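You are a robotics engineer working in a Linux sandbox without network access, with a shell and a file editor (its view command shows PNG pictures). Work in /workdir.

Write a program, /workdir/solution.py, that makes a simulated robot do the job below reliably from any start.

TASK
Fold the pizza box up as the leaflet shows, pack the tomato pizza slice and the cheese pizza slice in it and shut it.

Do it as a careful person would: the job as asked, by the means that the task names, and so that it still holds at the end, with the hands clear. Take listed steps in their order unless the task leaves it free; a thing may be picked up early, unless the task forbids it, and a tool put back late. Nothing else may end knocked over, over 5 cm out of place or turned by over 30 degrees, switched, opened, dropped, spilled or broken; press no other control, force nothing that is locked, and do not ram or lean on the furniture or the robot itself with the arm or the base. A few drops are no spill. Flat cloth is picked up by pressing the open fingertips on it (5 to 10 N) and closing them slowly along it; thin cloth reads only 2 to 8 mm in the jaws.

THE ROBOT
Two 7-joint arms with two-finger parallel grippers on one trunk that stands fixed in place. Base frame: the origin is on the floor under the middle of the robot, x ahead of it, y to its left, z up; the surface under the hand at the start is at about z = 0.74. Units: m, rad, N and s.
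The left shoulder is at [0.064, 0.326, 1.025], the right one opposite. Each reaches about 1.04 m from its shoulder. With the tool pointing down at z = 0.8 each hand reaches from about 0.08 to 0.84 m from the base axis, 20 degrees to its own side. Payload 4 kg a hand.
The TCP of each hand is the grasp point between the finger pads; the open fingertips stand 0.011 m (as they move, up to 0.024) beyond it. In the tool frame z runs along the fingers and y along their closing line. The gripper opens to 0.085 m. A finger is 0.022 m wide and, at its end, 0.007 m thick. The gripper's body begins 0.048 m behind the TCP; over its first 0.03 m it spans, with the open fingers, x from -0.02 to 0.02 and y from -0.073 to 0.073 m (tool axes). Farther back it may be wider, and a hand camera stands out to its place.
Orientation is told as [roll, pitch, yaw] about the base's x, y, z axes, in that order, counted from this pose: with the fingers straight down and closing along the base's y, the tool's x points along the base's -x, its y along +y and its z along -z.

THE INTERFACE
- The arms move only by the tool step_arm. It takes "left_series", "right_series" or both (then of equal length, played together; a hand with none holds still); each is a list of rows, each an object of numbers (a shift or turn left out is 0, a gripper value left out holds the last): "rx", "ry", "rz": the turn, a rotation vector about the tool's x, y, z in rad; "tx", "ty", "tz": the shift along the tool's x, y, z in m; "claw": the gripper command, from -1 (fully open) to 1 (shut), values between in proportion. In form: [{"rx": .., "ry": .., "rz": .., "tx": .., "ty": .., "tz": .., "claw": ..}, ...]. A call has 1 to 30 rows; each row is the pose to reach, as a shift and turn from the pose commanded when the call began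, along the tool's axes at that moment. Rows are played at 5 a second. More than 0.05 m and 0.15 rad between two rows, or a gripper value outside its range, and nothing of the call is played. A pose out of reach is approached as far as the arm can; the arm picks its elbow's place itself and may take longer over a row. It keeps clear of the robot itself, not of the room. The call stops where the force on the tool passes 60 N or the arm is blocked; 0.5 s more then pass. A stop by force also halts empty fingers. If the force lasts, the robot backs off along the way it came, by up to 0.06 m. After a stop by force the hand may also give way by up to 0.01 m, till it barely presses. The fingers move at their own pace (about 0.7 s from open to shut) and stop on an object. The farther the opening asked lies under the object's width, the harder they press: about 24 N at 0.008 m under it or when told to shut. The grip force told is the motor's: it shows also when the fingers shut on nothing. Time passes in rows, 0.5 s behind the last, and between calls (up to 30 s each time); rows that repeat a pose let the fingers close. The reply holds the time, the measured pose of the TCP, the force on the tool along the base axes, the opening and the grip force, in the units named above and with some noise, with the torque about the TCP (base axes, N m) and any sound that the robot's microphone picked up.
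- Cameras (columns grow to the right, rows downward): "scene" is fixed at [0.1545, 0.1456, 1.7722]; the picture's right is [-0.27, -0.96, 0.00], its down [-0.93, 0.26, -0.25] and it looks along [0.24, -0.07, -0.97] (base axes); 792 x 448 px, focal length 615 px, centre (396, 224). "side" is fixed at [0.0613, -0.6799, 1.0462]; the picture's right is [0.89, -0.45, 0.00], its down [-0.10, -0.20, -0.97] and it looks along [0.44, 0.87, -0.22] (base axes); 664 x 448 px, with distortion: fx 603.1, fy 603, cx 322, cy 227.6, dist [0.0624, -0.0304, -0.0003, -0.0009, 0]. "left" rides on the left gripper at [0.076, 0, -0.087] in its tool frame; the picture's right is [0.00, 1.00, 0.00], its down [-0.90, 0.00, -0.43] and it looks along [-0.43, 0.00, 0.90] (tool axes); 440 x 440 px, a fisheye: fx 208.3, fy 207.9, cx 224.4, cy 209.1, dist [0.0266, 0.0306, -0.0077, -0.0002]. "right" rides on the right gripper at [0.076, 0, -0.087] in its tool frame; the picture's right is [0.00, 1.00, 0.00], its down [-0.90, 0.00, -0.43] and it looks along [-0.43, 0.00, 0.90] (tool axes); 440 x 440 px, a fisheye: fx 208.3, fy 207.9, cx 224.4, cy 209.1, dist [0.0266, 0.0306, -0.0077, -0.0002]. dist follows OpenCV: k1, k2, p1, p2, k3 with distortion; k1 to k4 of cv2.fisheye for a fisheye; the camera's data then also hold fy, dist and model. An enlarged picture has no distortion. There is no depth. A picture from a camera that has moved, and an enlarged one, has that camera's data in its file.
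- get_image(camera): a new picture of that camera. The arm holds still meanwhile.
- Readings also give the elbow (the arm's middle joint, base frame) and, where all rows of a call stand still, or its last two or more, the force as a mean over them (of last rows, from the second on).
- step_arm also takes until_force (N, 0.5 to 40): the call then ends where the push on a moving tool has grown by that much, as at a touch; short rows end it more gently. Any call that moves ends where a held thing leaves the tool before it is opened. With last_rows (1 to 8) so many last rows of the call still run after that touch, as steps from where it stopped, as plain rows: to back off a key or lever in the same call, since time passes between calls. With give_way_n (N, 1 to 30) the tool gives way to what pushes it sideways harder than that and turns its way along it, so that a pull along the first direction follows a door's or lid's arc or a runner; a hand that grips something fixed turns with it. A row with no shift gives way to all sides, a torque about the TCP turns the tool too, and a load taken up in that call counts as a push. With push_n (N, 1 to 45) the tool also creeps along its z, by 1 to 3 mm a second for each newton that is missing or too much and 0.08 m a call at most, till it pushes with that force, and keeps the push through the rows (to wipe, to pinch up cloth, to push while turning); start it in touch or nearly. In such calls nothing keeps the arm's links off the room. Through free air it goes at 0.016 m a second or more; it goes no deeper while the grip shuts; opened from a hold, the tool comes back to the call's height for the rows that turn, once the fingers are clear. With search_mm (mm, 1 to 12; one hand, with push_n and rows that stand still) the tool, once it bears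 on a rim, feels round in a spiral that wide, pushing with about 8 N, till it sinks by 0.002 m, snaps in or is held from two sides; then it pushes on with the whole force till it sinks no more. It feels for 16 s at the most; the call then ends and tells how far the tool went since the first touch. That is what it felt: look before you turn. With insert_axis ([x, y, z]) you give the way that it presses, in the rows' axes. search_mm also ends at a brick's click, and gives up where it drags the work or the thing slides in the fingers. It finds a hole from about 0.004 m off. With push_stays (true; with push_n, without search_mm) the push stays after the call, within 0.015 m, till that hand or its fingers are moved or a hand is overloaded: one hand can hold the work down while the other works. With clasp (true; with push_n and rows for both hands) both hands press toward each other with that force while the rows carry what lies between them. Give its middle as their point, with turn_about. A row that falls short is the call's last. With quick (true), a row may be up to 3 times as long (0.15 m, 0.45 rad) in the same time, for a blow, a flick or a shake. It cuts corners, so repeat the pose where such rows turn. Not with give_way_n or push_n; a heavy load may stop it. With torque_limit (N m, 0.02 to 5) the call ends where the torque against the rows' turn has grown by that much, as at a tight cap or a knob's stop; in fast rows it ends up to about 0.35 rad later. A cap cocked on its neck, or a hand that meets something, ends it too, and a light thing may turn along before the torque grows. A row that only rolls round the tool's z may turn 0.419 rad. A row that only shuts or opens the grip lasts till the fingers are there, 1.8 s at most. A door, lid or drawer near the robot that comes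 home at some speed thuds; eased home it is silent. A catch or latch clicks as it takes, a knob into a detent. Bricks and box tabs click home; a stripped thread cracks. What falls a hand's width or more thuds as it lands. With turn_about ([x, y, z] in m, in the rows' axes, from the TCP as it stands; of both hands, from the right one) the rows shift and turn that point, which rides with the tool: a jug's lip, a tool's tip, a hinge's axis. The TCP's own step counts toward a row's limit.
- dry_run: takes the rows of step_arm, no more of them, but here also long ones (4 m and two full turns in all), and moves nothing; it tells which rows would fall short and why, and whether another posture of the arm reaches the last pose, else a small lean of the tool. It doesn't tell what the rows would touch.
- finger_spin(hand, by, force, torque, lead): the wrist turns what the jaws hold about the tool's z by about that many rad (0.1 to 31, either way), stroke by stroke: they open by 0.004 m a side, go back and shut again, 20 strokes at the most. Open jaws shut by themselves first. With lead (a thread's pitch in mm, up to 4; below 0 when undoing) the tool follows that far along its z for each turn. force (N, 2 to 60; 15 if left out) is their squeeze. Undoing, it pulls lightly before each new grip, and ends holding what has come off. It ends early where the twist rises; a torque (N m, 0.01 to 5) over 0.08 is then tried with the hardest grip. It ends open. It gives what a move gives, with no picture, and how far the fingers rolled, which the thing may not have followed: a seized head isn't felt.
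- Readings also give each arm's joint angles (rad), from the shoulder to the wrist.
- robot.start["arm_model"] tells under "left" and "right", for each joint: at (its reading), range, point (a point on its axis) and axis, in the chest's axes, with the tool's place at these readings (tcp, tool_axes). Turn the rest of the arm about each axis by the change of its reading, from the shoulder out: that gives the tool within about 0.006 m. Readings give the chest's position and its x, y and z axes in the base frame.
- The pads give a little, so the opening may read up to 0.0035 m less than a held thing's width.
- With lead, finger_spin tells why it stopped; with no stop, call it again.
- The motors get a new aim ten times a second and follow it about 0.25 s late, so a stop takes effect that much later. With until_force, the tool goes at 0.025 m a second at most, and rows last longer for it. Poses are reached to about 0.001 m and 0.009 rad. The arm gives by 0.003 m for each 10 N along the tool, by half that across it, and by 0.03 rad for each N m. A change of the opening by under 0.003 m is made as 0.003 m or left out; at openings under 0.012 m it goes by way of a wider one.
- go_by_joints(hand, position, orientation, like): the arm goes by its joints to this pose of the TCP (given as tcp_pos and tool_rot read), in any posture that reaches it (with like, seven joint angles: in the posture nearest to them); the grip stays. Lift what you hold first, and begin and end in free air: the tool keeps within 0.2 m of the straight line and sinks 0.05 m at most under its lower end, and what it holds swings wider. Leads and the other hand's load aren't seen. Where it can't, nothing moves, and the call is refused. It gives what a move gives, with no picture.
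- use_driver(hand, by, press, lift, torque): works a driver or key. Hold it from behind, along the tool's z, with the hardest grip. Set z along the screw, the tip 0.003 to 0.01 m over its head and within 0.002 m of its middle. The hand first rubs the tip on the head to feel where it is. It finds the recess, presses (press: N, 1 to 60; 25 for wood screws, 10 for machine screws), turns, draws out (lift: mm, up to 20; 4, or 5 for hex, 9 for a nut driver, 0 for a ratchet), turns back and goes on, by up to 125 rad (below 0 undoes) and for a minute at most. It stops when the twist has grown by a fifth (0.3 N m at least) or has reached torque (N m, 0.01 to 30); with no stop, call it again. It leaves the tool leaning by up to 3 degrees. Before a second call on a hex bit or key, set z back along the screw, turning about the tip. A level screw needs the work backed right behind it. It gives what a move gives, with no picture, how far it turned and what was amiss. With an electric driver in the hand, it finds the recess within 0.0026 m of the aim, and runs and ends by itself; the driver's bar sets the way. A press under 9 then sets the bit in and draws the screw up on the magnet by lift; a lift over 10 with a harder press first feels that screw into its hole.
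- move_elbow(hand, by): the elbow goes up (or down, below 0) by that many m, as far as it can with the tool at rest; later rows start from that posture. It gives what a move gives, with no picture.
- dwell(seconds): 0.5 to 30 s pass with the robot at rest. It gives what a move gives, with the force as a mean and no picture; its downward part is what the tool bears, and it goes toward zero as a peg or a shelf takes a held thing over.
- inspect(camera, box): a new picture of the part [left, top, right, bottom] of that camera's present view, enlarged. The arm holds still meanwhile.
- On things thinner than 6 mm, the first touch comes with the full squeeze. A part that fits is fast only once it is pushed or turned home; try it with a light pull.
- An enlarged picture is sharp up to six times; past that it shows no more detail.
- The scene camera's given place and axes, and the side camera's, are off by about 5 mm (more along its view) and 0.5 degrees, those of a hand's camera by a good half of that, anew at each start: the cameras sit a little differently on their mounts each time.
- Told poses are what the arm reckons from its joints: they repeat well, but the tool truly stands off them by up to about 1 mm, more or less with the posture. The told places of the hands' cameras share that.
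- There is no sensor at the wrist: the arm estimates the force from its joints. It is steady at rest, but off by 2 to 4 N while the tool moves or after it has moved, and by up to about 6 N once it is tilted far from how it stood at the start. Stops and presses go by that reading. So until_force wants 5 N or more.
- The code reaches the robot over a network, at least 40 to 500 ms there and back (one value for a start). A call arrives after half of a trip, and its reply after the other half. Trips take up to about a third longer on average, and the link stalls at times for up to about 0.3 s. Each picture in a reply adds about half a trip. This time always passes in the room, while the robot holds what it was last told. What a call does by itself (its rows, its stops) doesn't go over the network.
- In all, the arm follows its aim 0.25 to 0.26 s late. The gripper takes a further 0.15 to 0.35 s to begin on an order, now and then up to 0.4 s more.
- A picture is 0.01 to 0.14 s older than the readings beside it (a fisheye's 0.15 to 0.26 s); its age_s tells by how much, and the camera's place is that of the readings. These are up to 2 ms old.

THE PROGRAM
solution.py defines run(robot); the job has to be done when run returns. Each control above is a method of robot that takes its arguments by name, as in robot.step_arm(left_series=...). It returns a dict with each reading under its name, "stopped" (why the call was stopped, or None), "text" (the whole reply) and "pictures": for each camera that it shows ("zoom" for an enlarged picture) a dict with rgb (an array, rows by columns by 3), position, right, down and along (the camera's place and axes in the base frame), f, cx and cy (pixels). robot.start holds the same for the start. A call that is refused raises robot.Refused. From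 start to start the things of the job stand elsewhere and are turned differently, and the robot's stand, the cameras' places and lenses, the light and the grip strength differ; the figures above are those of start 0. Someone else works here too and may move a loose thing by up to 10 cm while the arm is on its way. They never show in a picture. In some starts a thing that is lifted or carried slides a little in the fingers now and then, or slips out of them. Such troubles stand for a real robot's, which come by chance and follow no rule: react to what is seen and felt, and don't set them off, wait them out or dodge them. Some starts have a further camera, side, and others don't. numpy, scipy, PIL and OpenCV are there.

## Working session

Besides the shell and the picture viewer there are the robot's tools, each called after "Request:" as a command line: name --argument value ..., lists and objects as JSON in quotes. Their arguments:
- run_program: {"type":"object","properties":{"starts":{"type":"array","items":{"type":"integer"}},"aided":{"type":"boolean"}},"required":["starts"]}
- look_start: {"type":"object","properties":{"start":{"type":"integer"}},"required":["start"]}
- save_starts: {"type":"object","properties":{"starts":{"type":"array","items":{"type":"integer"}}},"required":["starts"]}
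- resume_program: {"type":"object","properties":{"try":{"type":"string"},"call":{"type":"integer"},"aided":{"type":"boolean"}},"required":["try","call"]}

Start 0 reads:
time: 0.0
left_tcp_pos: [0.4678, 0.276, 1.0528]
left_tool_rot: [0.0, 0.0, 0.0]
left_wrist_force: [0.0, 0.0, 0.0]
left_ft_torque: [0.0, 0.0, 0.0]
left_opening: 0.0851
left_gripper_force: 0.1
left_joint angles: [2.381, -0.798, 1.415, 1.571, 0.792, 1.682, 2.224]
left_elbow: [0.282, 0.5268, 1.323]
right_tcp_pos: [0.5327, -0.107, 1.0101]
right_tool_rot: [0.0, 0.0, 0.0]
right_wrist_force: [0.0, 0.0, 0.0]
right_ft_torque: [0.0, 0.0, 0.0]
right_opening: 0.0851
right_gripper_force: 0.2
right_joint angles: [0.124, 0.607, -0.586, 1.23, 0.326, 1.396, 2.461]
right_elbow: [0.2961, -0.3071, 1.3719]
chest position: [0.0, 0.0, 1.0248]
chest axes: [[1.0, 0.0, 0.0], [0.0, 1.0, 0.0], [0.0, 0.0, 1.0]]
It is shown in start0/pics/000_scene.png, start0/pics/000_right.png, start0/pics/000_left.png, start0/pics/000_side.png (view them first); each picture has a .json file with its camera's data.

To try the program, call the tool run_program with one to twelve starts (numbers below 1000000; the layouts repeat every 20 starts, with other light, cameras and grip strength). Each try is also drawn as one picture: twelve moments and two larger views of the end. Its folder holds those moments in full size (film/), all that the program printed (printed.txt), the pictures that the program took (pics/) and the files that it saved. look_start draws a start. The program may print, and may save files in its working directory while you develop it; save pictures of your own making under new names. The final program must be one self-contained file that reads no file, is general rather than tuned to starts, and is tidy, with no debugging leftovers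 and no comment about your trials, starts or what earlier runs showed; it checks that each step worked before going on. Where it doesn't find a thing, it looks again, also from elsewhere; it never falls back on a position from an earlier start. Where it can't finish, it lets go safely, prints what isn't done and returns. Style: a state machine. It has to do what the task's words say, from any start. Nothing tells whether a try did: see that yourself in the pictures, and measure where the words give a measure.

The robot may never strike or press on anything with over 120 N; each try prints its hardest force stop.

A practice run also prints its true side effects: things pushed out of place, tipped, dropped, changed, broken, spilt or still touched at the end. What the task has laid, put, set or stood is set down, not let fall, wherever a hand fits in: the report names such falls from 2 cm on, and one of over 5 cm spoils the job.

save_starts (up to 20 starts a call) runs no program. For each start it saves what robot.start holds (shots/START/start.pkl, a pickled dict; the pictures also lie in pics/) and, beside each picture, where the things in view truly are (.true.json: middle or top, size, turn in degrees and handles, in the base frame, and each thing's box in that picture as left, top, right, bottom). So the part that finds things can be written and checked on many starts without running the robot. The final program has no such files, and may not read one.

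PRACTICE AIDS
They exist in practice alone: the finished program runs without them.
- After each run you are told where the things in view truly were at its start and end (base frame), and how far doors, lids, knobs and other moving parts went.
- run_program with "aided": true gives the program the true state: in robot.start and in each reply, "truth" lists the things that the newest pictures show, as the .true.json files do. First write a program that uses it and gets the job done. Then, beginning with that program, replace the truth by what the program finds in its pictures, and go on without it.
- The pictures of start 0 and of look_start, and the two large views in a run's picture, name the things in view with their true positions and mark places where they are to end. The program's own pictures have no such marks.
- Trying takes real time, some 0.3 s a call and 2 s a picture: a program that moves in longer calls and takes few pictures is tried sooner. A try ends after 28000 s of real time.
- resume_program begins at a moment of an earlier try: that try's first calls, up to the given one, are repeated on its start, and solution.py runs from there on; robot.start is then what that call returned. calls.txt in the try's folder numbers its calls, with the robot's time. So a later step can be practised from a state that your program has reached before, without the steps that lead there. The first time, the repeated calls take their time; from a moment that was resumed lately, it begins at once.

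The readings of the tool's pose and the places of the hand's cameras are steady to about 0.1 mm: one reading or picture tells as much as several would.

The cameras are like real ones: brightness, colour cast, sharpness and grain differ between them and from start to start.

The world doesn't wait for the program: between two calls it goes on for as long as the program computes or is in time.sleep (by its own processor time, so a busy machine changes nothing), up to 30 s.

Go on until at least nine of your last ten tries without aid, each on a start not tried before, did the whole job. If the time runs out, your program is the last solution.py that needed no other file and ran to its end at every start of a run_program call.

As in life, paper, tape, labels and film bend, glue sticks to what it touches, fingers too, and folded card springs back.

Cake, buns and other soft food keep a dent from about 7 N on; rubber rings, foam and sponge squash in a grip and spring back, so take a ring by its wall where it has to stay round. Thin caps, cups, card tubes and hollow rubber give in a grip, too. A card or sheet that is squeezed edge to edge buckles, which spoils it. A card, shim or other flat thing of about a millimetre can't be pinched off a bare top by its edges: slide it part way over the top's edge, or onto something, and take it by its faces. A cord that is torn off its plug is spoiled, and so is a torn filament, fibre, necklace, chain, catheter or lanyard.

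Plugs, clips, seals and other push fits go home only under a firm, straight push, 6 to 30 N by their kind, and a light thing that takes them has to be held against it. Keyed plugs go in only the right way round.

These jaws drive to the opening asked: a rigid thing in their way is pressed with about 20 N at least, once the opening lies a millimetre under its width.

```bash
cd /workdir; ls -laR . | head -50; cat start0/pics/*.json; nproc; free -g
```

```text
.:
total 16
drwxr-xr-x  4 agent agent 4096 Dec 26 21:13 .
drwxr-xr-x 22 root  root  4096 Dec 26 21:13 ..
drwxr-xr-x  2 agent agent 4096 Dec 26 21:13 pics
drwxr-xr-x  3 agent agent 4096 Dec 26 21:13 start0

./pics:
total 8
drwxr-xr-x 2 agent agent 4096 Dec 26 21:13 .
drwxr-xr-x 4 agent agent 4096 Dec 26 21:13 ..

./start0:
total 12
drwxr-xr-x 3 agent agent 4096 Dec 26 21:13 .
drwxr-xr-x 4 agent agent 4096 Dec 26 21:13 ..
drwxr-xr-x 2 agent agent 4096 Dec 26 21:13 pics

./start0/pics:
total 1624
drwxr-xr-x 2 agent agent   4096 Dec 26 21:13 .
drwxr-xr-x 3 agent agent   4096 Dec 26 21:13 ..
-rw-r--r-- 1 agent agent    267 Jan  1  1970 000_left.json
-rw-r--r-- 1 agent agent 313552 Jan  1  1970 000_left.png
-rw-r--r-- 1 agent agent    269 Jan  1  1970 000_right.json
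-rw-r--r-- 1 agent agent 271093 Jan  1  1970 000_right.png
-rw-r--r-- 1 agent agent    199 Jan  1  1970 000_scene.json
-rw-r--r-- 1 agent agent 603011 Jan  1  1970 000_scene.png
-rw-r--r-- 1 agent agent    277 Jan  1  1970 000_side.json
-rw-r--r-- 1 agent agent 439873 Jan  1  1970 000_side.png
{"position": [0.391, 0.2769, 1.14], "right": [-0.0003, 1.0, -0.0003], "down": [0.9028, 0.0004, 0.43], "along": [0.43, -0.0002, -0.9028], "f": 208.3, "cx": 224.4, "cy": 209.1, "fy": 207.9, "dist": [0.0266, 0.0306, -0.0077, -0.0002], "model": "fisheye", "age_s": 0.241}{"position": [0.4566, -0.108, 1.0974], "right": [-0.0011, 1.0, -0.0003], "down": [0.9029, 0.0011, 0.43], "along": [0.43, 0.0002, -0.9029], "f": 208.3, "cx": 224.4, "cy": 209.1, "fy": 207.9, "dist": [0.0266, 0.0306, -0.0077, -0.0002], "model": "fisheye", "age_s": 0.253}{"position": [0.1545, 0.1456, 1.7722], "right": [-0.2736, -0.9618, 0.0], "down": [-0.9303, 0.2647, -0.2538], "along": [0.2441, -0.0695, -0.9673], "f": 615.4, "cx": 396.0, "cy": 224.0, "age_s": 0.048}{"position": [0.0613, -0.6799, 1.0462], "right": [0.8945, -0.447, 0.0], "down": [-0.0998, -0.1997, -0.9748], "along": [0.4357, 0.872, -0.2233], "f": 603.1, "cx": 322.0, "cy": 227.6, "fy": 603.0, "dist": [0.0624, -0.0304, -0.0003, -0.0009, 0], "model": "radial", "age_s": 0.047}2
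               total        used        free      shared  buff/cache   available
Mem:               3           0           3           0           0           3
Swap:              0           0           0
```

View /workdir/start0/pics/000_scene.png

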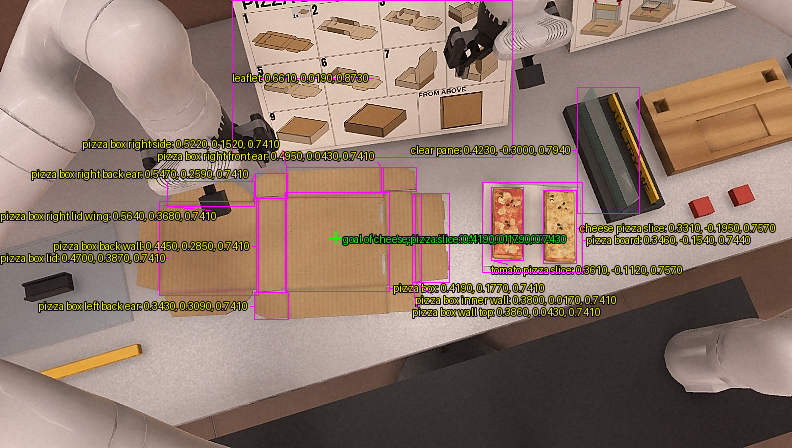

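View /workdir/start0/pics/000_right.png

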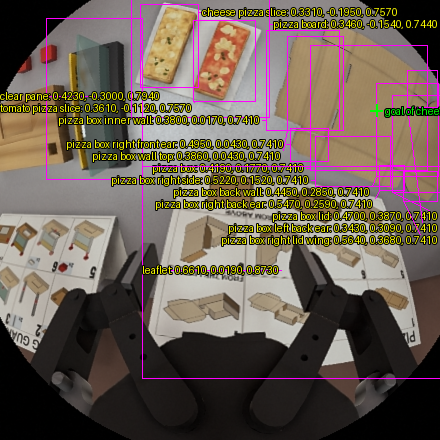

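View /workdir/start0/pics/000_left.png

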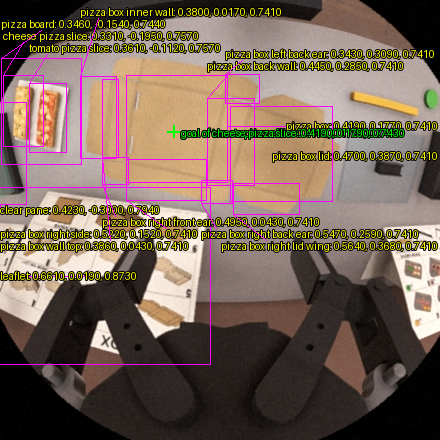

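View /workdir/start0/pics/000_side.png

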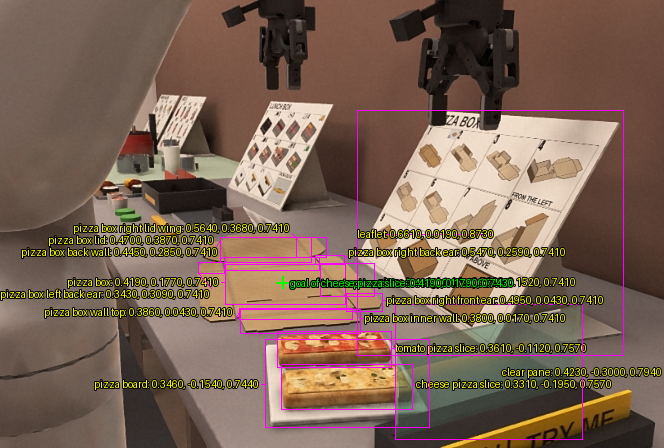

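Request:
save_starts --starts '[0,1,2,3,4,5,6,7,8,9,10,11,12,13,14,15,16,17,18,19]'

```text
shots/0: start.pkl, pics/000_scene.true.json, pics/000_right.true.json, pics/000_left.true.json, pics/000_side.true.json
shots/1: start.pkl, pics/000_scene.true.json, pics/000_right.true.json, pics/000_left.true.json, pics/000_side.true.json
shots/2: start.pkl, pics/000_scene.true.json, pics/000_right.true.json, pics/000_left.true.json, pics/000_side.true.json
shots/3: start.pkl, pics/000_scene.true.json, pics/000_right.true.json, pics/000_left.true.json, pics/000_side.true.json
shots/4: start.pkl, pics/000_scene.true.json, pics/000_right.true.json, pics/000_left.true.json, pics/000_side.true.json
shots/5: start.pkl, pics/000_scene.true.json, pics/000_right.true.json, pics/000_left.true.json, pics/000_side.true.json
shots/6: start.pkl, pics/000_scene.true.json, pics/000_right.true.json, pics/000_left.true.json, pics/000_side.true.json
shots/7: start.pkl, pics/000_scene.true.json, pics/000_right.true.json, pics/000_left.true.json, pics/000_side.true.json
shots/8: start.pkl, pics/000_scene.true.json, pics/000_right.true.json, pics/000_left.true.json, pics/000_side.true.json
shots/9: start.pkl, pics/000_scene.true.json, pics/000_right.true.json, pics/000_left.true.json, pics/000_side.true.json
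shots/10: start.pkl, pics/000_scene.true.json, pics/000_right.true.json, pics/000_left.true.json, pics/000_side.true.json
shots/11: start.pkl, pics/000_scene.true.json, pics/000_right.true.json, pics/000_left.true.json, pics/000_side.true.json
shots/12: start.pkl, pics/000_scene.true.json, pics/000_right.true.json, pics/000_left.true.json, pics/000_side.true.json
shots/13: start.pkl, pics/000_scene.true.json, pics/000_right.true.json, pics/000_left.true.json, pics/000_side.true.json
shots/14: start.pkl, pics/000_scene.true.json, pics/000_right.true.json, pics/000_left.true.json, pics/000_side.true.json
shots/15: start.pkl, pics/000_scene.true.json, pics/000_right.true.json, pics/000_left.true.json, pics/000_side.true.json
shots/16: start.pkl, pics/000_scene.true.json, pics/000_right.true.json, pics/000_left.true.json, pics/000_side.true.json
shots/17: start.pkl, pics/000_scene.true.json, pics/000_right.true.json, pics/000_left.true.json, pics/000_side.true.json
shots/18: start.pkl, pics/000_scene.true.json, pics/000_right.true.json, pics/000_left.true.json, pics/000_side.true.json
shots/19: start.pkl, pics/000_scene.true.json, pics/000_right.true.json, pics/000_left.true.json, pics/000_side.true.json
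```

```bash
cd /workdir; ls -R shots/0; python3 -c "
import json,pickle
for e in json.load(open('shots/0/pics/000_scene.true.json')): print(e)
s=pickle.load(open('shots/0/start.pkl','rb'))
for k,v in s.items():
    if k=='pictures': print({c:{kk:(vv if kk!='rgb' else vv.shape) for kk,vv in p.items()} for c,p in v.items()})
    else: print(k,repr(v))
"; python3 --version; pip list 2>/dev/null
```

```text
shots/0:
pics
start.pkl

shots/0/pics:
000_left.json
000_left.png
000_left.true.json
000_right.json
000_right.png
000_right.true.json
000_scene.json
000_scene.png
000_scene.true.json
000_side.json
000_side.png
000_side.true.json
time_s
things
stopped None
text 'time: 0.0\nleft_tcp_pos: [0.4678, 0.276, 1.0528]\nleft_tool_rot: [0.0, 0.0, 0.0]\nleft_wrist_force: [0.0, 0.0, 0.0]\nleft_ft_torque: [0.0, 0.0, 0.0]\nleft_opening: 0.0851\nleft_gripper_force: 0.1\nleft_joint angles: [2.381, -0.798, 1.415, 1.571, 0.792, 1.682, 2.224]\nleft_elbow: [0.282, 0.5268, 1.323]\nright_tcp_pos: [0.5327, -0.107, 1.0101]\nright_tool_rot: [0.0, 0.0, 0.0]\nright_wrist_force: [0.0, 0.0, 0.0]\nright_ft_torque: [0.0, 0.0, 0.0]\nright_opening: 0.0851\nright_gripper_force: 0.2\nright_joint angles: [0.124, 0.607, -0.586, 1.23, 0.326, 1.396, 2.461]\nright_elbow: [0.2961, -0.3071, 1.3719]\nchest position: [0.0, 0.0, 1.0248]\nchest axes: [[1.0, 0.0, 0.0], [0.0, 1.0, 0.0], [0.0, 0.0, 1.0]]'
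time 0.0
left_tcp_pos [0.4678, 0.276, 1.0528]
left_tool_rot [0.0, 0.0, 0.0]
left_wrist_force [0.0, 0.0, 0.0]
left_ft_torque [0.0, 0.0, 0.0]
left_opening 0.0851
left_gripper_force 0.1
left_joint angles [2.381, -0.798, 1.415, 1.571, 0.792, 1.682, 2.224]
left_elbow [0.282, 0.5268, 1.323]
right_tcp_pos [0.5327, -0.107, 1.0101]
right_tool_rot [0.0, 0.0, 0.0]
right_wrist_force [0.0, 0.0, 0.0]
right_ft_torque [0.0, 0.0, 0.0]
right_opening 0.0851
right_gripper_force 0.2
right_joint angles [0.124, 0.607, -0.586, 1.23, 0.326, 1.396, 2.461]
right_elbow [0.2961, -0.3071, 1.3719]
chest position [0.0, 0.0, 1.0248]
chest axes [[1.0, 0.0, 0.0], [0.0, 1.0, 0.0], [0.0, 0.0, 1.0]]
{'scene': {'position': array([0.1545, 0.1456, 1.7722]), 'right': array([-0.2736, -0.9618,  0.    ]), 'down': array([-0.9303,  0.2647, -0.2538]), 'along': array([ 0.2441, -0.0695, -0.9673]), 'f': 615.4, 'cx': 396.0, 'cy': 224.0, 'age_s': 0.048, 'rgb': (448, 792, 3)}, 'right': {'position': array([ 0.4566, -0.108 ,  1.0974]), 'right': array([-1.1e-03,  1.0e+00, -3.0e-04]), 'down': array([0.9029, 0.0011, 0.43  ]), 'along': array([ 4.300e-01,  2.000e-04, -9.029e-01]), 'f': 208.3, 'cx': 224.4, 'cy': 209.1, 'fy': 207.9, 'dist': array([ 0.0266,  0.0306, -0.0077, -0.0002]), 'model': 'fisheye', 'age_s': 0.253, 'rgb': (440, 440, 3)}, 'left': {'position': array([0.391 , 0.2769, 1.14  ]), 'right': array([-3.e-04,  1.e+00, -3.e-04]), 'down': array([9.028e-01, 4.000e-04, 4.300e-01]), 'along': array([ 4.300e-01, -2.000e-04, -9.028e-01]), 'f': 208.3, 'cx': 224.4, 'cy': 209.1, 'fy': 207.9, 'dist': array([ 0.0266,  0.0306, -0.0077, -0.0002]), 'model': 'fisheye', 'age_s': 0.241, 'rgb': (440, 440, 3)}, 'side': {'position': array([ 0.0613, -0.6799,  1.0462]), 'right': array([ 0.8945, -0.447 ,  0.    ]), 'down': array([-0.0998, -0.1997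, -0.9748]), 'along': array([ 0.4357,  0.872 , -0.2233]), 'f': 603.1, 'cx': 322.0, 'cy': 227.6, 'fy': 603.0, 'dist': array([ 0.0624, -0.0304, -0.0003, -0.0009,  0.    ]), 'model': 'radial', 'age_s': 0.047, 'rgb': (448, 664, 3)}}
arm_model {'left': {'at': [2.38028, -0.79814, 1.41511, 1.57027, 0.79168, 1.68197, 2.2232], 'range': [[-3.05433, 3.05433], [-2.19911, 2.19911], [-3.05433, 3.05433], [0.03491, 2.53073], [-3.05433, 3.05433], [-2.04204, 2.04204], [-3.05433, 3.05433]], 'point': [[0.06, 0.33, -0.1284], [0.0637, 0.3261, 0.0], [0.1772, 0.4254, 0.1469], [0.2823, 0.527, 0.2982], [0.4042, 0.3601, 0.3259], [0.468, 0.2764, 0.3377], [0.4679, 0.2762, 0.1703]], 'axis': [[0.0, 0.0, -1.0], [0.6899, -0.7239, 0.0], [0.5183, 0.494, 0.6981], [0.6062, 0.3636, -0.7074], [0.6034, -0.7896, 0.1113], [0.7946, 0.6072, -0.0003], [0.0, -0.0005, -1.0]], 'slides': [False, False, False, False, False, False, False], 'tcp': [0.4679, 0.2761, 0.0282], 'tool_axes': [[-1.0, -0.0002, 0.0001], [-0.0002, 1.0, -0.0005], [0.0, -0.0005, -1.0]]}, 'right': {'at': [0.12357, 0.60772, -0.58626, 1.23046, 0.32673, 1.39609, 2.46039], 'range': [[-3.05433, 3.05433], [-2.19911, 2.19911], [-3.05433, 3.05433], [0.03491, 2.53073], [-3.05433, 3.05433], [-2.04204, 2.04204], [-3.05433, 3.05433]], 'point': [[0.06, -0.33, -0.1284], [0.0607, -0.3353, 0.0], [0.1807, -0.3269, 0.1727], [0.2963, -0.3071, 0.3474], [0.4522, -0.1729, 0.3131], [0.533, -0.107, 0.2947], [0.5329, -0.1069, 0.1272]], 'axis': [[0.0, 0.0, 1.0], [-0.1233, 0.9924, 0.0], [-0.5666, -0.0704, -0.821], [-0.5535, 0.7706, 0.3159], [-0.7645, -0.6206, 0.1742], [-0.6302, 0.7764, -0.0002], [0.0002, 0.0004, 1.0]], 'slides': [False, False, False, False, False, False, False], 'tcp': [0.5329, -0.107, -0.0148], 'tool_axes': [[-1.0, -0.0007, 0.0002], [-0.0007, 1.0, -0.0004], [-0.0002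, -0.0004, -1.0]]}}
Python 3.13.15
```

```bash
cd /workdir; python3 -c "
import json,pickle
d=json.load(open('shots/0/pics/000_scene.true.json'))
for e in d['things']: print(e)
print()
for s in range(20):
    names={}
    for c in ['scene','left','right','side']:
        try:d=json.load(open(f'shots/{s}/pics/000_{c}.true.json'))
        except Exception as e: continue
        for e in d['things']: names[e['name']]=e
    print(s)
    for n,e in names.items():
        if n.startswith('pizza box ') : continue
        print('   ',{k:v for k,v in e.items() if k not in('box',)})
"; python3 -c "
import numpy,scipy,cv2,PIL
print(numpy.__version__,scipy.__version__,cv2.__version__,PIL.__version__)
import matplotlib"
```

```text
{'name': 'pizza box', 'centre': [0.419, 0.177, 0.741], 'size': [0.163, 0.173, 0.003], 'yaw': -14.0, 'tilt': 0, 'foot_top_z': [0.74, 0.743], 'box': [285, 192, 389, 291]}
{'name': 'tomato pizza slice', 'centre': [0.361, -0.112, 0.757], 'size': [0.052, 0.125, 0.018], 'yaw': -110.0, 'tilt': 0, 'foot_top_z': [0.748, 0.766], 'box': [491, 187, 523, 260]}
{'name': 'pizza box inside', 'top': [0.419, 0.179, 0.743], 'size': [0.136, 0.136], 'yaw': -14.0}
{'name': 'cheese pizza slice', 'centre': [0.331, -0.195, 0.757], 'size': [0.052, 0.125, 0.018], 'yaw': -110.0, 'tilt': 0, 'foot_top_z': [0.748, 0.766], 'box': [543, 190, 576, 263]}
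{'name': 'leaflet', 'centre': [0.661, 0.019, 0.873], 'size': [0.42, 0.193, 0.265], 'yaw': -98.0, 'tilt': 0, 'foot_top_z': [0.74, 1.005], 'box': [232, 0, 512, 157]}
{'name': 'clear pane', 'centre': [0.423, -0.3, 0.794], 'size': [0.202, 0.004, 0.1], 'yaw': 0.0, 'tilt': 0, 'foot_top_z': [0.744, 0.844], 'box': [577, 87, 639, 213]}
{'name': 'pizza box right front ear', 'centre': [0.495, 0.043, 0.741], 'handles': [[0.485, 0.022, 0.741]], 'moves': 'turns', 'axis': [-0.97, 0.24, 0.0], 'pivot': [0.503, 0.071, 0.741], 'now': -0.0, 'shut_open': [90.0, 0.0], 'box': [381, 167, 416, 191]}
{'name': 'pizza box back wall', 'centre': [0.445, 0.285, 0.741], 'moves': 'turns', 'axis': [0.97, -0.24, 0.0], 'pivot': [0.439, 0.261, 0.741], 'now': -0.0, 'shut_open': [90.0, 0.0], 'box': [256, 198, 286, 292]}
{'name': 'pizza box right back ear', 'centre': [0.547, 0.259, 0.741], 'handles': [[0.548, 0.28, 0.741]], 'moves': 'turns', 'axis': [0.97, -0.24, 0.0], 'pivot': [0.542, 0.233, 0.741], 'now': 0.0, 'shut_open': [90.0, 0.0], 'box': [255, 173, 287, 198]}
{'name': 'pizza board', 'centre': [0.346, -0.154, 0.744], 'size': [0.15, 0.17, 0.008], 'yaw': 160.0, 'tilt': 0, 'foot_top_z': [0.74, 0.748], 'box': [482, 182, 582, 272]}
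{'name': 'pizza box lid', 'centre': [0.47, 0.387, 0.741], 'moves': 'turns', 'axis': [0.97, -0.24, 0.0], 'pivot': [0.451, 0.308, 0.741], 'now': -0.0, 'shut_open': [90.0, 0.0], 'box': [159, 201, 258, 295]}
{'name': 'pizza box inner wall', 'centre': [0.38, 0.017, 0.741], 'handles': [[0.376, 0.001, 0.741]], 'moves': 'turns', 'axis': [-0.97, 0.24, 0.0], 'pivot': [0.386, 0.04, 0.741], 'now': 0.0, 'shut_open': [90.0, 0.0], 'box': [415, 193, 449, 282]}
{'name': 'pizza box left back ear', 'centre': [0.343, 0.309, 0.741], 'handles': [[0.357, 0.327, 0.741]], 'moves': 'turns', 'axis': [0.97, -0.24, 0.0], 'pivot': [0.335, 0.283, 0.741], 'now': 0.0, 'shut_open': [90.0, 0.0], 'box': [254, 292, 288, 319]}
{'name': 'pizza box right lid wing', 'centre': [0.564, 0.368, 0.741], 'handles': [[0.579, 0.375, 0.741]], 'moves': 'turns', 'axis': [-0.24, -0.97, 0.0], 'pivot': [0.545, 0.369, 0.741], 'now': 0.0, 'shut_open': [90.0, 0.0], 'box': [167, 181, 254, 206]}
{'name': 'pizza box right side', 'centre': [0.522, 0.152, 0.741], 'moves': 'turns', 'axis': [-0.24, -0.97, 0.0], 'pivot': [0.498, 0.158, 0.741], 'now': 0.0, 'shut_open': [90.0, 0.0], 'box': [286, 167, 383, 197]}
{'name': 'pizza box wall top', 'centre': [0.386, 0.043, 0.741], 'moves': 'turns', 'axis': [-0.97, 0.24, 0.0], 'pivot': [0.387, 0.046, 0.741], 'now': 0.0, 'shut_open': [90.0, 0.0], 'box': [412, 193, 421, 282]}

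0
    {'name': 'pizza box', 'centre': [0.419, 0.177, 0.741], 'size': [0.163, 0.173, 0.003], 'yaw': -14.0, 'tilt': 0, 'foot_top_z': [0.74, 0.743]}
    {'name': 'tomato pizza slice', 'centre': [0.361, -0.112, 0.757], 'size': [0.052, 0.125, 0.018], 'yaw': -110.0, 'tilt': 0, 'foot_top_z': [0.748, 0.766]}
    {'name': 'cheese pizza slice', 'centre': [0.331, -0.195, 0.757], 'size': [0.052, 0.125, 0.018], 'yaw': -110.0, 'tilt': 0, 'foot_top_z': [0.748, 0.766]}
    {'name': 'leaflet', 'centre': [0.661, 0.019, 0.873], 'size': [0.42, 0.193, 0.265], 'yaw': -98.0, 'tilt': 0, 'foot_top_z': [0.74, 1.005]}
    {'name': 'clear pane', 'centre': [0.423, -0.3, 0.794], 'size': [0.202, 0.004, 0.1], 'yaw': 0.0, 'tilt': 0, 'foot_top_z': [0.744, 0.844]}
    {'name': 'pizza board', 'centre': [0.346, -0.154, 0.744], 'size': [0.15, 0.17, 0.008], 'yaw': 160.0, 'tilt': 0, 'foot_top_z': [0.74, 0.748]}
1
    {'name': 'pizza box', 'centre': [0.409, 0.178, 0.741], 'size': [0.163, 0.173, 0.003], 'yaw': 0.0, 'tilt': 0, 'foot_top_z': [0.74, 0.743]}
    {'name': 'tomato pizza slice', 'centre': [0.425, -0.104, 0.757], 'size': [0.052, 0.125, 0.018], 'yaw': 1.0, 'tilt': 0, 'foot_top_z': [0.748, 0.766]}
    {'name': 'cheese pizza slice', 'centre': [0.513, -0.103, 0.757], 'size': [0.052, 0.125, 0.018], 'yaw': 1.0, 'tilt': 0, 'foot_top_z': [0.748, 0.766]}
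    {'name': 'clear pane', 'centre': [0.473, -0.25, 0.794], 'size': [0.202, 0.004, 0.1], 'yaw': 0.0, 'tilt': 0, 'foot_top_z': [0.744, 0.844]}
    {'name': 'pizza board', 'centre': [0.469, -0.103, 0.744], 'size': [0.15, 0.17, 0.008], 'yaw': -89.0, 'tilt': 0, 'foot_top_z': [0.74, 0.748]}
    {'name': 'yellow sign', 'centre': [0.473, -0.31, 0.765], 'size': [0.202, 0.004, 0.042], 'yaw': 0.0, 'tilt': 0, 'foot_top_z': [0.744, 0.786]}
    {'name': 'pane holder', 'centre': [0.473, -0.28, 0.752], 'size': [0.22, 0.1, 0.024], 'yaw': 0.0, 'tilt': 0, 'foot_top_z': [0.74, 0.764]}
    {'name': 'leaflet', 'centre': [0.783, 0.156, 0.873], 'size': [0.42, 0.193, 0.265], 'yaw': -104.0, 'tilt': 0, 'foot_top_z': [0.74, 1.005]}
2
    {'name': 'pizza box', 'centre': [0.502, 0.111, 0.741], 'size': [0.163, 0.173, 0.003], 'yaw': -19.0, 'tilt': 0, 'foot_top_z': [0.74, 0.743]}
    {'name': 'tomato pizza slice', 'centre': [0.402, -0.206, 0.757], 'size': [0.052, 0.125, 0.018], 'yaw': 8.0, 'tilt': 0, 'foot_top_z': [0.748, 0.766]}
    {'name': 'cheese pizza slice', 'centre': [0.489, -0.194, 0.757], 'size': [0.052, 0.125, 0.018], 'yaw': 8.0, 'tilt': 0, 'foot_top_z': [0.748, 0.766]}
    {'name': 'clear pane', 'centre': [0.523, -0.35, 0.794], 'size': [0.202, 0.004, 0.1], 'yaw': 0.0, 'tilt': 0, 'foot_top_z': [0.744, 0.844]}
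    {'name': 'yellow sign', 'centre': [0.523, -0.41, 0.765], 'size': [0.202, 0.004, 0.042], 'yaw': 0.0, 'tilt': 0, 'foot_top_z': [0.744, 0.786]}
    {'name': 'pane holder', 'centre': [0.523, -0.38, 0.752], 'size': [0.22, 0.1, 0.024], 'yaw': 0.0, 'tilt': 0, 'foot_top_z': [0.74, 0.764]}
    {'name': 'pizza board', 'centre': [0.446, -0.2, 0.744], 'size': [0.15, 0.17, 0.008], 'yaw': -82.0, 'tilt': 0, 'foot_top_z': [0.74, 0.748]}
3
    {'name': 'pizza box', 'centre': [0.425, 0.212, 0.741], 'size': [0.163, 0.173, 0.003], 'yaw': 29.0, 'tilt': 0, 'foot_top_z': [0.74, 0.743]}
    {'name': 'tomato pizza slice', 'centre': [0.407, -0.085, 0.757], 'size': [0.052, 0.125, 0.018], 'yaw': -176.0, 'tilt': 0, 'foot_top_z': [0.748, 0.766]}
    {'name': 'cheese pizza slice', 'centre': [0.32, -0.092, 0.757], 'size': [0.052, 0.125, 0.018], 'yaw': -176.0, 'tilt': 0, 'foot_top_z': [0.748, 0.766]}
    {'name': 'clear pane', 'centre': [0.473, -0.25, 0.794], 'size': [0.202, 0.004, 0.1], 'yaw': 0.0, 'tilt': 0, 'foot_top_z': [0.744, 0.844]}
    {'name': 'pane holder', 'centre': [0.473, -0.28, 0.752], 'size': [0.22, 0.1, 0.024], 'yaw': 0.0, 'tilt': 0, 'foot_top_z': [0.74, 0.764]}
    {'name': 'pizza board', 'centre': [0.363, -0.089, 0.744], 'size': [0.15, 0.17, 0.008], 'yaw': 94.0, 'tilt': 0, 'foot_top_z': [0.74, 0.748]}
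    {'name': 'yellow sign', 'centre': [0.473, -0.31, 0.765], 'size': [0.202, 0.004, 0.042], 'yaw': 0.0, 'tilt': 0, 'foot_top_z': [0.744, 0.786]}
4
    {'name': 'pizza box', 'centre': [0.462, 0.139, 0.741], 'size': [0.163, 0.173, 0.003], 'yaw': 27.0, 'tilt': 0, 'foot_top_z': [0.74, 0.743]}
    {'name': 'tomato pizza slice', 'centre': [0.452, -0.198, 0.757], 'size': [0.052, 0.125, 0.018], 'yaw': 72.0, 'tilt': 0, 'foot_top_z': [0.748, 0.766]}
    {'name': 'cheese pizza slice', 'centre': [0.478, -0.114, 0.757], 'size': [0.052, 0.125, 0.018], 'yaw': 72.0, 'tilt': 0, 'foot_top_z': [0.748, 0.766]}
    {'name': 'clear pane', 'centre': [0.473, -0.3, 0.794], 'size': [0.202, 0.004, 0.1], 'yaw': 0.0, 'tilt': 0, 'foot_top_z': [0.744, 0.844]}
    {'name': 'pizza board', 'centre': [0.465, -0.156, 0.744], 'size': [0.15, 0.17, 0.008], 'yaw': -18.0, 'tilt': 0, 'foot_top_z': [0.74, 0.748]}
    {'name': 'leaflet', 'centre': [0.766, 0.185, 0.873], 'size': [0.42, 0.193, 0.265], 'yaw': -95.0, 'tilt': 0, 'foot_top_z': [0.74, 1.005]}
5
    {'name': 'pizza box', 'centre': [0.351, 0.188, 0.741], 'size': [0.163, 0.173, 0.003], 'yaw': 0.0, 'tilt': 0, 'foot_top_z': [0.74, 0.743]}
    {'name': 'tomato pizza slice', 'centre': [0.609, -0.078, 0.757], 'size': [0.052, 0.125, 0.018], 'yaw': -169.0, 'tilt': 0, 'foot_top_z': [0.748, 0.766]}
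    {'name': 'cheese pizza slice', 'centre': [0.523, -0.095, 0.757], 'size': [0.052, 0.125, 0.018], 'yaw': -169.0, 'tilt': 0, 'foot_top_z': [0.748, 0.766]}
    {'name': 'pizza board', 'centre': [0.566, -0.087, 0.744], 'size': [0.15, 0.17, 0.008], 'yaw': 101.0, 'tilt': 0, 'foot_top_z': [0.74, 0.748]}
    {'name': 'clear pane', 'centre': [0.473, -0.25, 0.794], 'size': [0.202, 0.004, 0.1], 'yaw': 0.0, 'tilt': 0, 'foot_top_z': [0.744, 0.844]}
    {'name': 'pane holder', 'centre': [0.473, -0.28, 0.752], 'size': [0.22, 0.1, 0.024], 'yaw': 0.0, 'tilt': 0, 'foot_top_z': [0.74, 0.764]}
    {'name': 'yellow sign', 'centre': [0.473, -0.31, 0.765], 'size': [0.202, 0.004, 0.042], 'yaw': 0.0, 'tilt': 0, 'foot_top_z': [0.744, 0.786]}
    {'name': 'leaflet', 'centre': [0.738, 0.29, 0.873], 'size': [0.42, 0.193, 0.265], 'yaw': -95.0, 'tilt': 0, 'foot_top_z': [0.74, 1.005]}
6
    {'name': 'pizza box', 'centre': [0.33, 0.156, 0.741], 'size': [0.163, 0.173, 0.003], 'yaw': -1.0, 'tilt': 0, 'foot_top_z': [0.74, 0.743]}
    {'name': 'tomato pizza slice', 'centre': [0.49, -0.118, 0.757], 'size': [0.052, 0.125, 0.018], 'yaw': -2.0, 'tilt': 0, 'foot_top_z': [0.748, 0.766]}
    {'name': 'cheese pizza slice', 'centre': [0.578, -0.12, 0.757], 'size': [0.052, 0.125, 0.018], 'yaw': -2.0, 'tilt': 0, 'foot_top_z': [0.748, 0.766]}
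    {'name': 'clear pane', 'centre': [0.423, -0.3, 0.794], 'size': [0.202, 0.004, 0.1], 'yaw': 0.0, 'tilt': 0, 'foot_top_z': [0.744, 0.844]}
    {'name': 'pizza board', 'centre': [0.534, -0.119, 0.744], 'size': [0.15, 0.17, 0.008], 'yaw': -92.0, 'tilt': 0, 'foot_top_z': [0.74, 0.748]}
    {'name': 'leaflet', 'centre': [0.742, 0.219, 0.873], 'size': [0.42, 0.193, 0.265], 'yaw': -96.0, 'tilt': 0, 'foot_top_z': [0.74, 1.005]}
    {'name': 'pane holder', 'centre': [0.423, -0.33, 0.752], 'size': [0.22, 0.1, 0.024], 'yaw': 0.0, 'tilt': 0, 'foot_top_z': [0.74, 0.764]}
    {'name': 'yellow sign', 'centre': [0.423, -0.36, 0.765], 'size': [0.202, 0.004, 0.042], 'yaw': 0.0, 'tilt': 0, 'foot_top_z': [0.744, 0.786]}
7
    {'name': 'pizza box', 'centre': [0.386, 0.113, 0.741], 'size': [0.163, 0.173, 0.003], 'yaw': 19.0, 'tilt': 0, 'foot_top_z': [0.74, 0.743]}
    {'name': 'tomato pizza slice', 'centre': [0.545, -0.185, 0.757], 'size': [0.052, 0.125, 0.018], 'yaw': -156.0, 'tilt': 0, 'foot_top_z': [0.748, 0.766]}
    {'name': 'cheese pizza slice', 'centre': [0.465, -0.221, 0.757], 'size': [0.052, 0.125, 0.018], 'yaw': -156.0, 'tilt': 0, 'foot_top_z': [0.748, 0.766]}
    {'name': 'clear pane', 'centre': [0.423, -0.35, 0.794], 'size': [0.202, 0.004, 0.1], 'yaw': 0.0, 'tilt': 0, 'foot_top_z': [0.744, 0.844]}
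    {'name': 'pizza board', 'centre': [0.505, -0.203, 0.744], 'size': [0.15, 0.17, 0.008], 'yaw': 114.0, 'tilt': 0, 'foot_top_z': [0.74, 0.748]}
    {'name': 'pane holder', 'centre': [0.423, -0.38, 0.752], 'size': [0.22, 0.1, 0.024], 'yaw': 0.0, 'tilt': 0, 'foot_top_z': [0.74, 0.764]}
    {'name': 'yellow sign', 'centre': [0.423, -0.41, 0.765], 'size': [0.202, 0.004, 0.042], 'yaw': 0.0, 'tilt': 0, 'foot_top_z': [0.744, 0.786]}
8
    {'name': 'pizza box', 'centre': [0.469, 0.232, 0.741], 'size': [0.163, 0.173, 0.003], 'yaw': 5.0, 'tilt': 0, 'foot_top_z': [0.74, 0.743]}
    {'name': 'tomato pizza slice', 'centre': [0.363, -0.082, 0.757], 'size': [0.052, 0.125, 0.018], 'yaw': -21.0, 'tilt': 0, 'foot_top_z': [0.748, 0.766]}
    {'name': 'cheese pizza slice', 'centre': [0.445, -0.113, 0.757], 'size': [0.052, 0.125, 0.018], 'yaw': -21.0, 'tilt': 0, 'foot_top_z': [0.748, 0.766]}
    {'name': 'pizza board', 'centre': [0.404, -0.098, 0.744], 'size': [0.15, 0.17, 0.008], 'yaw': -111.0, 'tilt': 0, 'foot_top_z': [0.74, 0.748]}
    {'name': 'clear pane', 'centre': [0.473, -0.25, 0.794], 'size': [0.202, 0.004, 0.1], 'yaw': 0.0, 'tilt': 0, 'foot_top_z': [0.744, 0.844]}
    {'name': 'pane holder', 'centre': [0.473, -0.28, 0.752], 'size': [0.22, 0.1, 0.024], 'yaw': 0.0, 'tilt': 0, 'foot_top_z': [0.74, 0.764]}
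9
    {'name': 'pizza box', 'centre': [0.411, 0.184, 0.741], 'size': [0.163, 0.173, 0.003], 'yaw': -1.0, 'tilt': 0, 'foot_top_z': [0.74, 0.743]}
    {'name': 'tomato pizza slice', 'centre': [0.434, -0.14, 0.757], 'size': [0.052, 0.125, 0.018], 'yaw': -23.0, 'tilt': 0, 'foot_top_z': [0.748, 0.766]}
    {'name': 'cheese pizza slice', 'centre': [0.515, -0.174, 0.757], 'size': [0.052, 0.125, 0.018], 'yaw': -23.0, 'tilt': 0, 'foot_top_z': [0.748, 0.766]}
    {'name': 'clear pane', 'centre': [0.423, -0.3, 0.794], 'size': [0.202, 0.004, 0.1], 'yaw': 0.0, 'tilt': 0, 'foot_top_z': [0.744, 0.844]}
    {'name': 'pizza board', 'centre': [0.475, -0.157, 0.744], 'size': [0.15, 0.17, 0.008], 'yaw': -113.0, 'tilt': 0, 'foot_top_z': [0.74, 0.748]}
    {'name': 'leaflet', 'centre': [0.713, 0.039, 0.873], 'size': [0.42, 0.193, 0.265], 'yaw': -88.0, 'tilt': 0, 'foot_top_z': [0.74, 1.005]}
    {'name': 'pane holder', 'centre': [0.423, -0.33, 0.752], 'size': [0.22, 0.1, 0.024], 'yaw': 0.0, 'tilt': 0, 'foot_top_z': [0.74, 0.764]}
    {'name': 'yellow sign', 'centre': [0.423, -0.36, 0.765], 'size': [0.202, 0.004, 0.042], 'yaw': 0.0, 'tilt': 0, 'foot_top_z': [0.744, 0.786]}
10
    {'name': 'pizza box', 'centre': [0.438, 0.165, 0.741], 'size': [0.163, 0.173, 0.003], 'yaw': -4.0, 'tilt': 0, 'foot_top_z': [0.74, 0.743]}
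    {'name': 'tomato pizza slice', 'centre': [0.369, -0.157, 0.757], 'size': [0.052, 0.125, 0.018], 'yaw': -1.0, 'tilt': 0, 'foot_top_z': [0.748, 0.766]}
    {'name': 'cheese pizza slice', 'centre': [0.457, -0.158, 0.757], 'size': [0.052, 0.125, 0.018], 'yaw': -1.0, 'tilt': 0, 'foot_top_z': [0.748, 0.766]}
    {'name': 'clear pane', 'centre': [0.473, -0.3, 0.794], 'size': [0.202, 0.004, 0.1], 'yaw': 0.0, 'tilt': 0, 'foot_top_z': [0.744, 0.844]}
    {'name': 'pizza board', 'centre': [0.413, -0.157, 0.744], 'size': [0.15, 0.17, 0.008], 'yaw': -91.0, 'tilt': 0, 'foot_top_z': [0.74, 0.748]}
    {'name': 'pane holder', 'centre': [0.473, -0.33, 0.752], 'size': [0.22, 0.1, 0.024], 'yaw': 0.0, 'tilt': 0, 'foot_top_z': [0.74, 0.764]}
    {'name': 'yellow sign', 'centre': [0.473, -0.36, 0.765], 'size': [0.202, 0.004, 0.042], 'yaw': 0.0, 'tilt': 0, 'foot_top_z': [0.744, 0.786]}
11
    {'name': 'pizza box', 'centre': [0.353, 0.119, 0.741], 'size': [0.163, 0.173, 0.003], 'yaw': 11.0, 'tilt': 0, 'foot_top_z': [0.74, 0.743]}
    {'name': 'tomato pizza slice', 'centre': [0.536, -0.178, 0.757], 'size': [0.052, 0.125, 0.018], 'yaw': 108.0, 'tilt': 0, 'foot_top_z': [0.748, 0.766]}
    {'name': 'cheese pizza slice', 'centre': [0.509, -0.094, 0.757], 'size': [0.052, 0.125, 0.018], 'yaw': 108.0, 'tilt': 0, 'foot_top_z': [0.748, 0.766]}
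    {'name': 'clear pane', 'centre': [0.423, -0.3, 0.794], 'size': [0.202, 0.004, 0.1], 'yaw': 0.0, 'tilt': 0, 'foot_top_z': [0.744, 0.844]}
    {'name': 'pizza board', 'centre': [0.522, -0.136, 0.744], 'size': [0.15, 0.17, 0.008], 'yaw': 18.0, 'tilt': 0, 'foot_top_z': [0.74, 0.748]}
    {'name': 'pane holder', 'centre': [0.423, -0.33, 0.752], 'size': [0.22, 0.1, 0.024], 'yaw': 0.0, 'tilt': 0, 'foot_top_z': [0.74, 0.764]}
    {'name': 'yellow sign', 'centre': [0.423, -0.36, 0.765], 'size': [0.202, 0.004, 0.042], 'yaw': 0.0, 'tilt': 0, 'foot_top_z': [0.744, 0.786]}
    {'name': 'leaflet', 'centre': [0.713, 0.267, 0.873], 'size': [0.42, 0.193, 0.265], 'yaw': -71.0, 'tilt': 0, 'foot_top_z': [0.74, 1.005]}
12
    {'name': 'pizza box', 'centre': [0.457, 0.142, 0.741], 'size': [0.163, 0.173, 0.003], 'yaw': 26.0, 'tilt': 0, 'foot_top_z': [0.74, 0.743]}
    {'name': 'tomato pizza slice', 'centre': [0.428, -0.153, 0.757], 'size': [0.052, 0.125, 0.018], 'yaw': -13.0, 'tilt': 0, 'foot_top_z': [0.748, 0.766]}
    {'name': 'cheese pizza slice', 'centre': [0.514, -0.172, 0.757], 'size': [0.052, 0.125, 0.018], 'yaw': -13.0, 'tilt': 0, 'foot_top_z': [0.748, 0.766]}
    {'name': 'clear pane', 'centre': [0.523, -0.3, 0.794], 'size': [0.202, 0.004, 0.1], 'yaw': 0.0, 'tilt': 0, 'foot_top_z': [0.744, 0.844]}
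    {'name': 'pizza board', 'centre': [0.471, -0.163, 0.744], 'size': [0.15, 0.17, 0.008], 'yaw': -103.0, 'tilt': 0, 'foot_top_z': [0.74, 0.748]}
    {'name': 'pane holder', 'centre': [0.523, -0.33, 0.752], 'size': [0.22, 0.1, 0.024], 'yaw': 0.0, 'tilt': 0, 'foot_top_z': [0.74, 0.764]}
    {'name': 'yellow sign', 'centre': [0.523, -0.36, 0.765], 'size': [0.202, 0.004, 0.042], 'yaw': 0.0, 'tilt': 0, 'foot_top_z': [0.744, 0.786]}
    {'name': 'leaflet', 'centre': [0.784, 0.216, 0.873], 'size': [0.42, 0.193, 0.265], 'yaw': -94.0, 'tilt': 0, 'foot_top_z': [0.74, 1.005]}
13
    {'name': 'pizza box', 'centre': [0.428, 0.22, 0.741], 'size': [0.163, 0.173, 0.003], 'yaw': 27.0, 'tilt': 0, 'foot_top_z': [0.74, 0.743]}
    {'name': 'tomato pizza slice', 'centre': [0.566, -0.025, 0.757], 'size': [0.052, 0.125, 0.018], 'yaw': -152.0, 'tilt': 0, 'foot_top_z': [0.748, 0.766]}
    {'name': 'cheese pizza slice', 'centre': [0.489, -0.066, 0.757], 'size': [0.052, 0.125, 0.018], 'yaw': -152.0, 'tilt': 0, 'foot_top_z': [0.748, 0.766]}
    {'name': 'clear pane', 'centre': [0.473, -0.2, 0.794], 'size': [0.202, 0.004, 0.1], 'yaw': 0.0, 'tilt': 0, 'foot_top_z': [0.744, 0.844]}
    {'name': 'pizza board', 'centre': [0.528, -0.046, 0.744], 'size': [0.15, 0.17, 0.008], 'yaw': 118.0, 'tilt': 0, 'foot_top_z': [0.74, 0.748]}
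    {'name': 'pane holder', 'centre': [0.473, -0.23, 0.752], 'size': [0.22, 0.1, 0.024], 'yaw': 0.0, 'tilt': 0, 'foot_top_z': [0.74, 0.764]}
    {'name': 'yellow sign', 'centre': [0.473, -0.26, 0.765], 'size': [0.202, 0.004, 0.042], 'yaw': 0.0, 'tilt': 0, 'foot_top_z': [0.744, 0.786]}
14
    {'name': 'pizza box', 'centre': [0.45, 0.116, 0.741], 'size': [0.163, 0.173, 0.003], 'yaw': -6.0, 'tilt': 0, 'foot_top_z': [0.74, 0.743]}
    {'name': 'tomato pizza slice', 'centre': [0.514, -0.215, 0.757], 'size': [0.052, 0.125, 0.018], 'yaw': 159.0, 'tilt': 0, 'foot_top_z': [0.748, 0.766]}
    {'name': 'cheese pizza slice', 'centre': [0.432, -0.183, 0.757], 'size': [0.052, 0.125, 0.018], 'yaw': 159.0, 'tilt': 0, 'foot_top_z': [0.748, 0.766]}
    {'name': 'clear pane', 'centre': [0.423, -0.35, 0.794], 'size': [0.202, 0.004, 0.1], 'yaw': 0.0, 'tilt': 0, 'foot_top_z': [0.744, 0.844]}
    {'name': 'pizza board', 'centre': [0.473, -0.199, 0.744], 'size': [0.15, 0.17, 0.008], 'yaw': 69.0, 'tilt': 0, 'foot_top_z': [0.74, 0.748]}
    {'name': 'pane holder', 'centre': [0.423, -0.38, 0.752], 'size': [0.22, 0.1, 0.024], 'yaw': 0.0, 'tilt': 0, 'foot_top_z': [0.74, 0.764]}
    {'name': 'yellow sign', 'centre': [0.423, -0.41, 0.765], 'size': [0.202, 0.004, 0.042], 'yaw': 0.0, 'tilt': 0, 'foot_top_z': [0.744, 0.786]}
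15
    {'name': 'pizza box', 'centre': [0.502, 0.209, 0.741], 'size': [0.163, 0.173, 0.003], 'yaw': 23.0, 'tilt': 0, 'foot_top_z': [0.74, 0.743]}
    {'name': 'tomato pizza slice', 'centre': [0.443, -0.109, 0.757], 'size': [0.052, 0.125, 0.018], 'yaw': -6.0, 'tilt': 0, 'foot_top_z': [0.748, 0.766]}
    {'name': 'cheese pizza slice', 'centre': [0.53, -0.118, 0.757], 'size': [0.052, 0.125, 0.018], 'yaw': -6.0, 'tilt': 0, 'foot_top_z': [0.748, 0.766]}
    {'name': 'pizza board', 'centre': [0.487, -0.113, 0.744], 'size': [0.15, 0.17, 0.008], 'yaw': -96.0, 'tilt': 0, 'foot_top_z': [0.74, 0.748]}
    {'name': 'clear pane', 'centre': [0.473, -0.25, 0.794], 'size': [0.202, 0.004, 0.1], 'yaw': 0.0, 'tilt': 0, 'foot_top_z': [0.744, 0.844]}
16
    {'name': 'pizza box', 'centre': [0.444, 0.233, 0.741], 'size': [0.163, 0.173, 0.003], 'yaw': -11.0, 'tilt': 0, 'foot_top_z': [0.74, 0.743]}
    {'name': 'tomato pizza slice', 'centre': [0.458, -0.106, 0.757], 'size': [0.052, 0.125, 0.018], 'yaw': 172.0, 'tilt': 0, 'foot_top_z': [0.748, 0.766]}
    {'name': 'cheese pizza slice', 'centre': [0.371, -0.094, 0.757], 'size': [0.052, 0.125, 0.018], 'yaw': 172.0, 'tilt': 0, 'foot_top_z': [0.748, 0.766]}
    {'name': 'clear pane', 'centre': [0.473, -0.25, 0.794], 'size': [0.202, 0.004, 0.1], 'yaw': 0.0, 'tilt': 0, 'foot_top_z': [0.744, 0.844]}
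    {'name': 'yellow sign', 'centre': [0.473, -0.31, 0.765], 'size': [0.202, 0.004, 0.042], 'yaw': 0.0, 'tilt': 0, 'foot_top_z': [0.744, 0.786]}
    {'name': 'pane holder', 'centre': [0.473, -0.28, 0.752], 'size': [0.22, 0.1, 0.024], 'yaw': 0.0, 'tilt': 0, 'foot_top_z': [0.74, 0.764]}
    {'name': 'pizza board', 'centre': [0.414, -0.1, 0.744], 'size': [0.15, 0.17, 0.008], 'yaw': 82.0, 'tilt': 0, 'foot_top_z': [0.74, 0.748]}
17
    {'name': 'pizza box', 'centre': [0.329, 0.156, 0.741], 'size': [0.163, 0.173, 0.003], 'yaw': -10.0, 'tilt': 0, 'foot_top_z': [0.74, 0.743]}
    {'name': 'tomato pizza slice', 'centre': [0.403, -0.164, 0.757], 'size': [0.052, 0.125, 0.018], 'yaw': -5.0, 'tilt': 0, 'foot_top_z': [0.748, 0.766]}
    {'name': 'cheese pizza slice', 'centre': [0.491, -0.171, 0.757], 'size': [0.052, 0.125, 0.018], 'yaw': -5.0, 'tilt': 0, 'foot_top_z': [0.748, 0.766]}
    {'name': 'clear pane', 'centre': [0.423, -0.3, 0.794], 'size': [0.202, 0.004, 0.1], 'yaw': 0.0, 'tilt': 0, 'foot_top_z': [0.744, 0.844]}
    {'name': 'pizza board', 'centre': [0.447, -0.167, 0.744], 'size': [0.15, 0.17, 0.008], 'yaw': -95.0, 'tilt': 0, 'foot_top_z': [0.74, 0.748]}
    {'name': 'pane holder', 'centre': [0.423, -0.33, 0.752], 'size': [0.22, 0.1, 0.024], 'yaw': 0.0, 'tilt': 0, 'foot_top_z': [0.74, 0.764]}
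    {'name': 'yellow sign', 'centre': [0.423, -0.36, 0.765], 'size': [0.202, 0.004, 0.042], 'yaw': 0.0, 'tilt': 0, 'foot_top_z': [0.744, 0.786]}
    {'name': 'leaflet', 'centre': [0.699, 0.276, 0.873], 'size': [0.42, 0.193, 0.265], 'yaw': -71.0, 'tilt': 0, 'foot_top_z': [0.74, 1.005]}
18
    {'name': 'pizza box', 'centre': [0.385, 0.191, 0.741], 'size': [0.163, 0.173, 0.003], 'yaw': -5.0, 'tilt': 0, 'foot_top_z': [0.74, 0.743]}
    {'name': 'tomato pizza slice', 'centre': [0.517, -0.146, 0.757], 'size': [0.052, 0.125, 0.018], 'yaw': 76.0, 'tilt': 0, 'foot_top_z': [0.748, 0.766]}
    {'name': 'cheese pizza slice', 'centre': [0.537, -0.06, 0.757], 'size': [0.052, 0.125, 0.018], 'yaw': 76.0, 'tilt': 0, 'foot_top_z': [0.748, 0.766]}
    {'name': 'clear pane', 'centre': [0.473, -0.25, 0.794], 'size': [0.202, 0.004, 0.1], 'yaw': 0.0, 'tilt': 0, 'foot_top_z': [0.744, 0.844]}
    {'name': 'pizza board', 'centre': [0.527, -0.103, 0.744], 'size': [0.15, 0.17, 0.008], 'yaw': -14.0, 'tilt': 0, 'foot_top_z': [0.74, 0.748]}
19
    {'name': 'pizza box', 'centre': [0.346, 0.168, 0.741], 'size': [0.163, 0.173, 0.003], 'yaw': -15.0, 'tilt': 0, 'foot_top_z': [0.74, 0.743]}
    {'name': 'tomato pizza slice', 'centre': [0.377, -0.153, 0.757], 'size': [0.052, 0.125, 0.018], 'yaw': 10.0, 'tilt': 0, 'foot_top_z': [0.748, 0.766]}
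    {'name': 'cheese pizza slice', 'centre': [0.464, -0.137, 0.757], 'size': [0.052, 0.125, 0.018], 'yaw': 10.0, 'tilt': 0, 'foot_top_z': [0.748, 0.766]}
    {'name': 'pizza board', 'centre': [0.42, -0.145, 0.744], 'size': [0.15, 0.17, 0.008], 'yaw': -80.0, 'tilt': 0, 'foot_top_z': [0.74, 0.748]}
    {'name': 'clear pane', 'centre': [0.423, -0.3, 0.794], 'size': [0.202, 0.004, 0.1], 'yaw': 0.0, 'tilt': 0, 'foot_top_z': [0.744, 0.844]}
    {'name': 'pane holder', 'centre': [0.423, -0.33, 0.752], 'size': [0.22, 0.1, 0.024], 'yaw': 0.0, 'tilt': 0, 'foot_top_z': [0.74, 0.764]}
2.3.5 1.16.1 4.12.0 12.3.0Traceback (most recent call last):
  File "<string>", line 4, in <module>
    import matplotlib
ModuleNotFoundError: No module named 'matplotlib'
```

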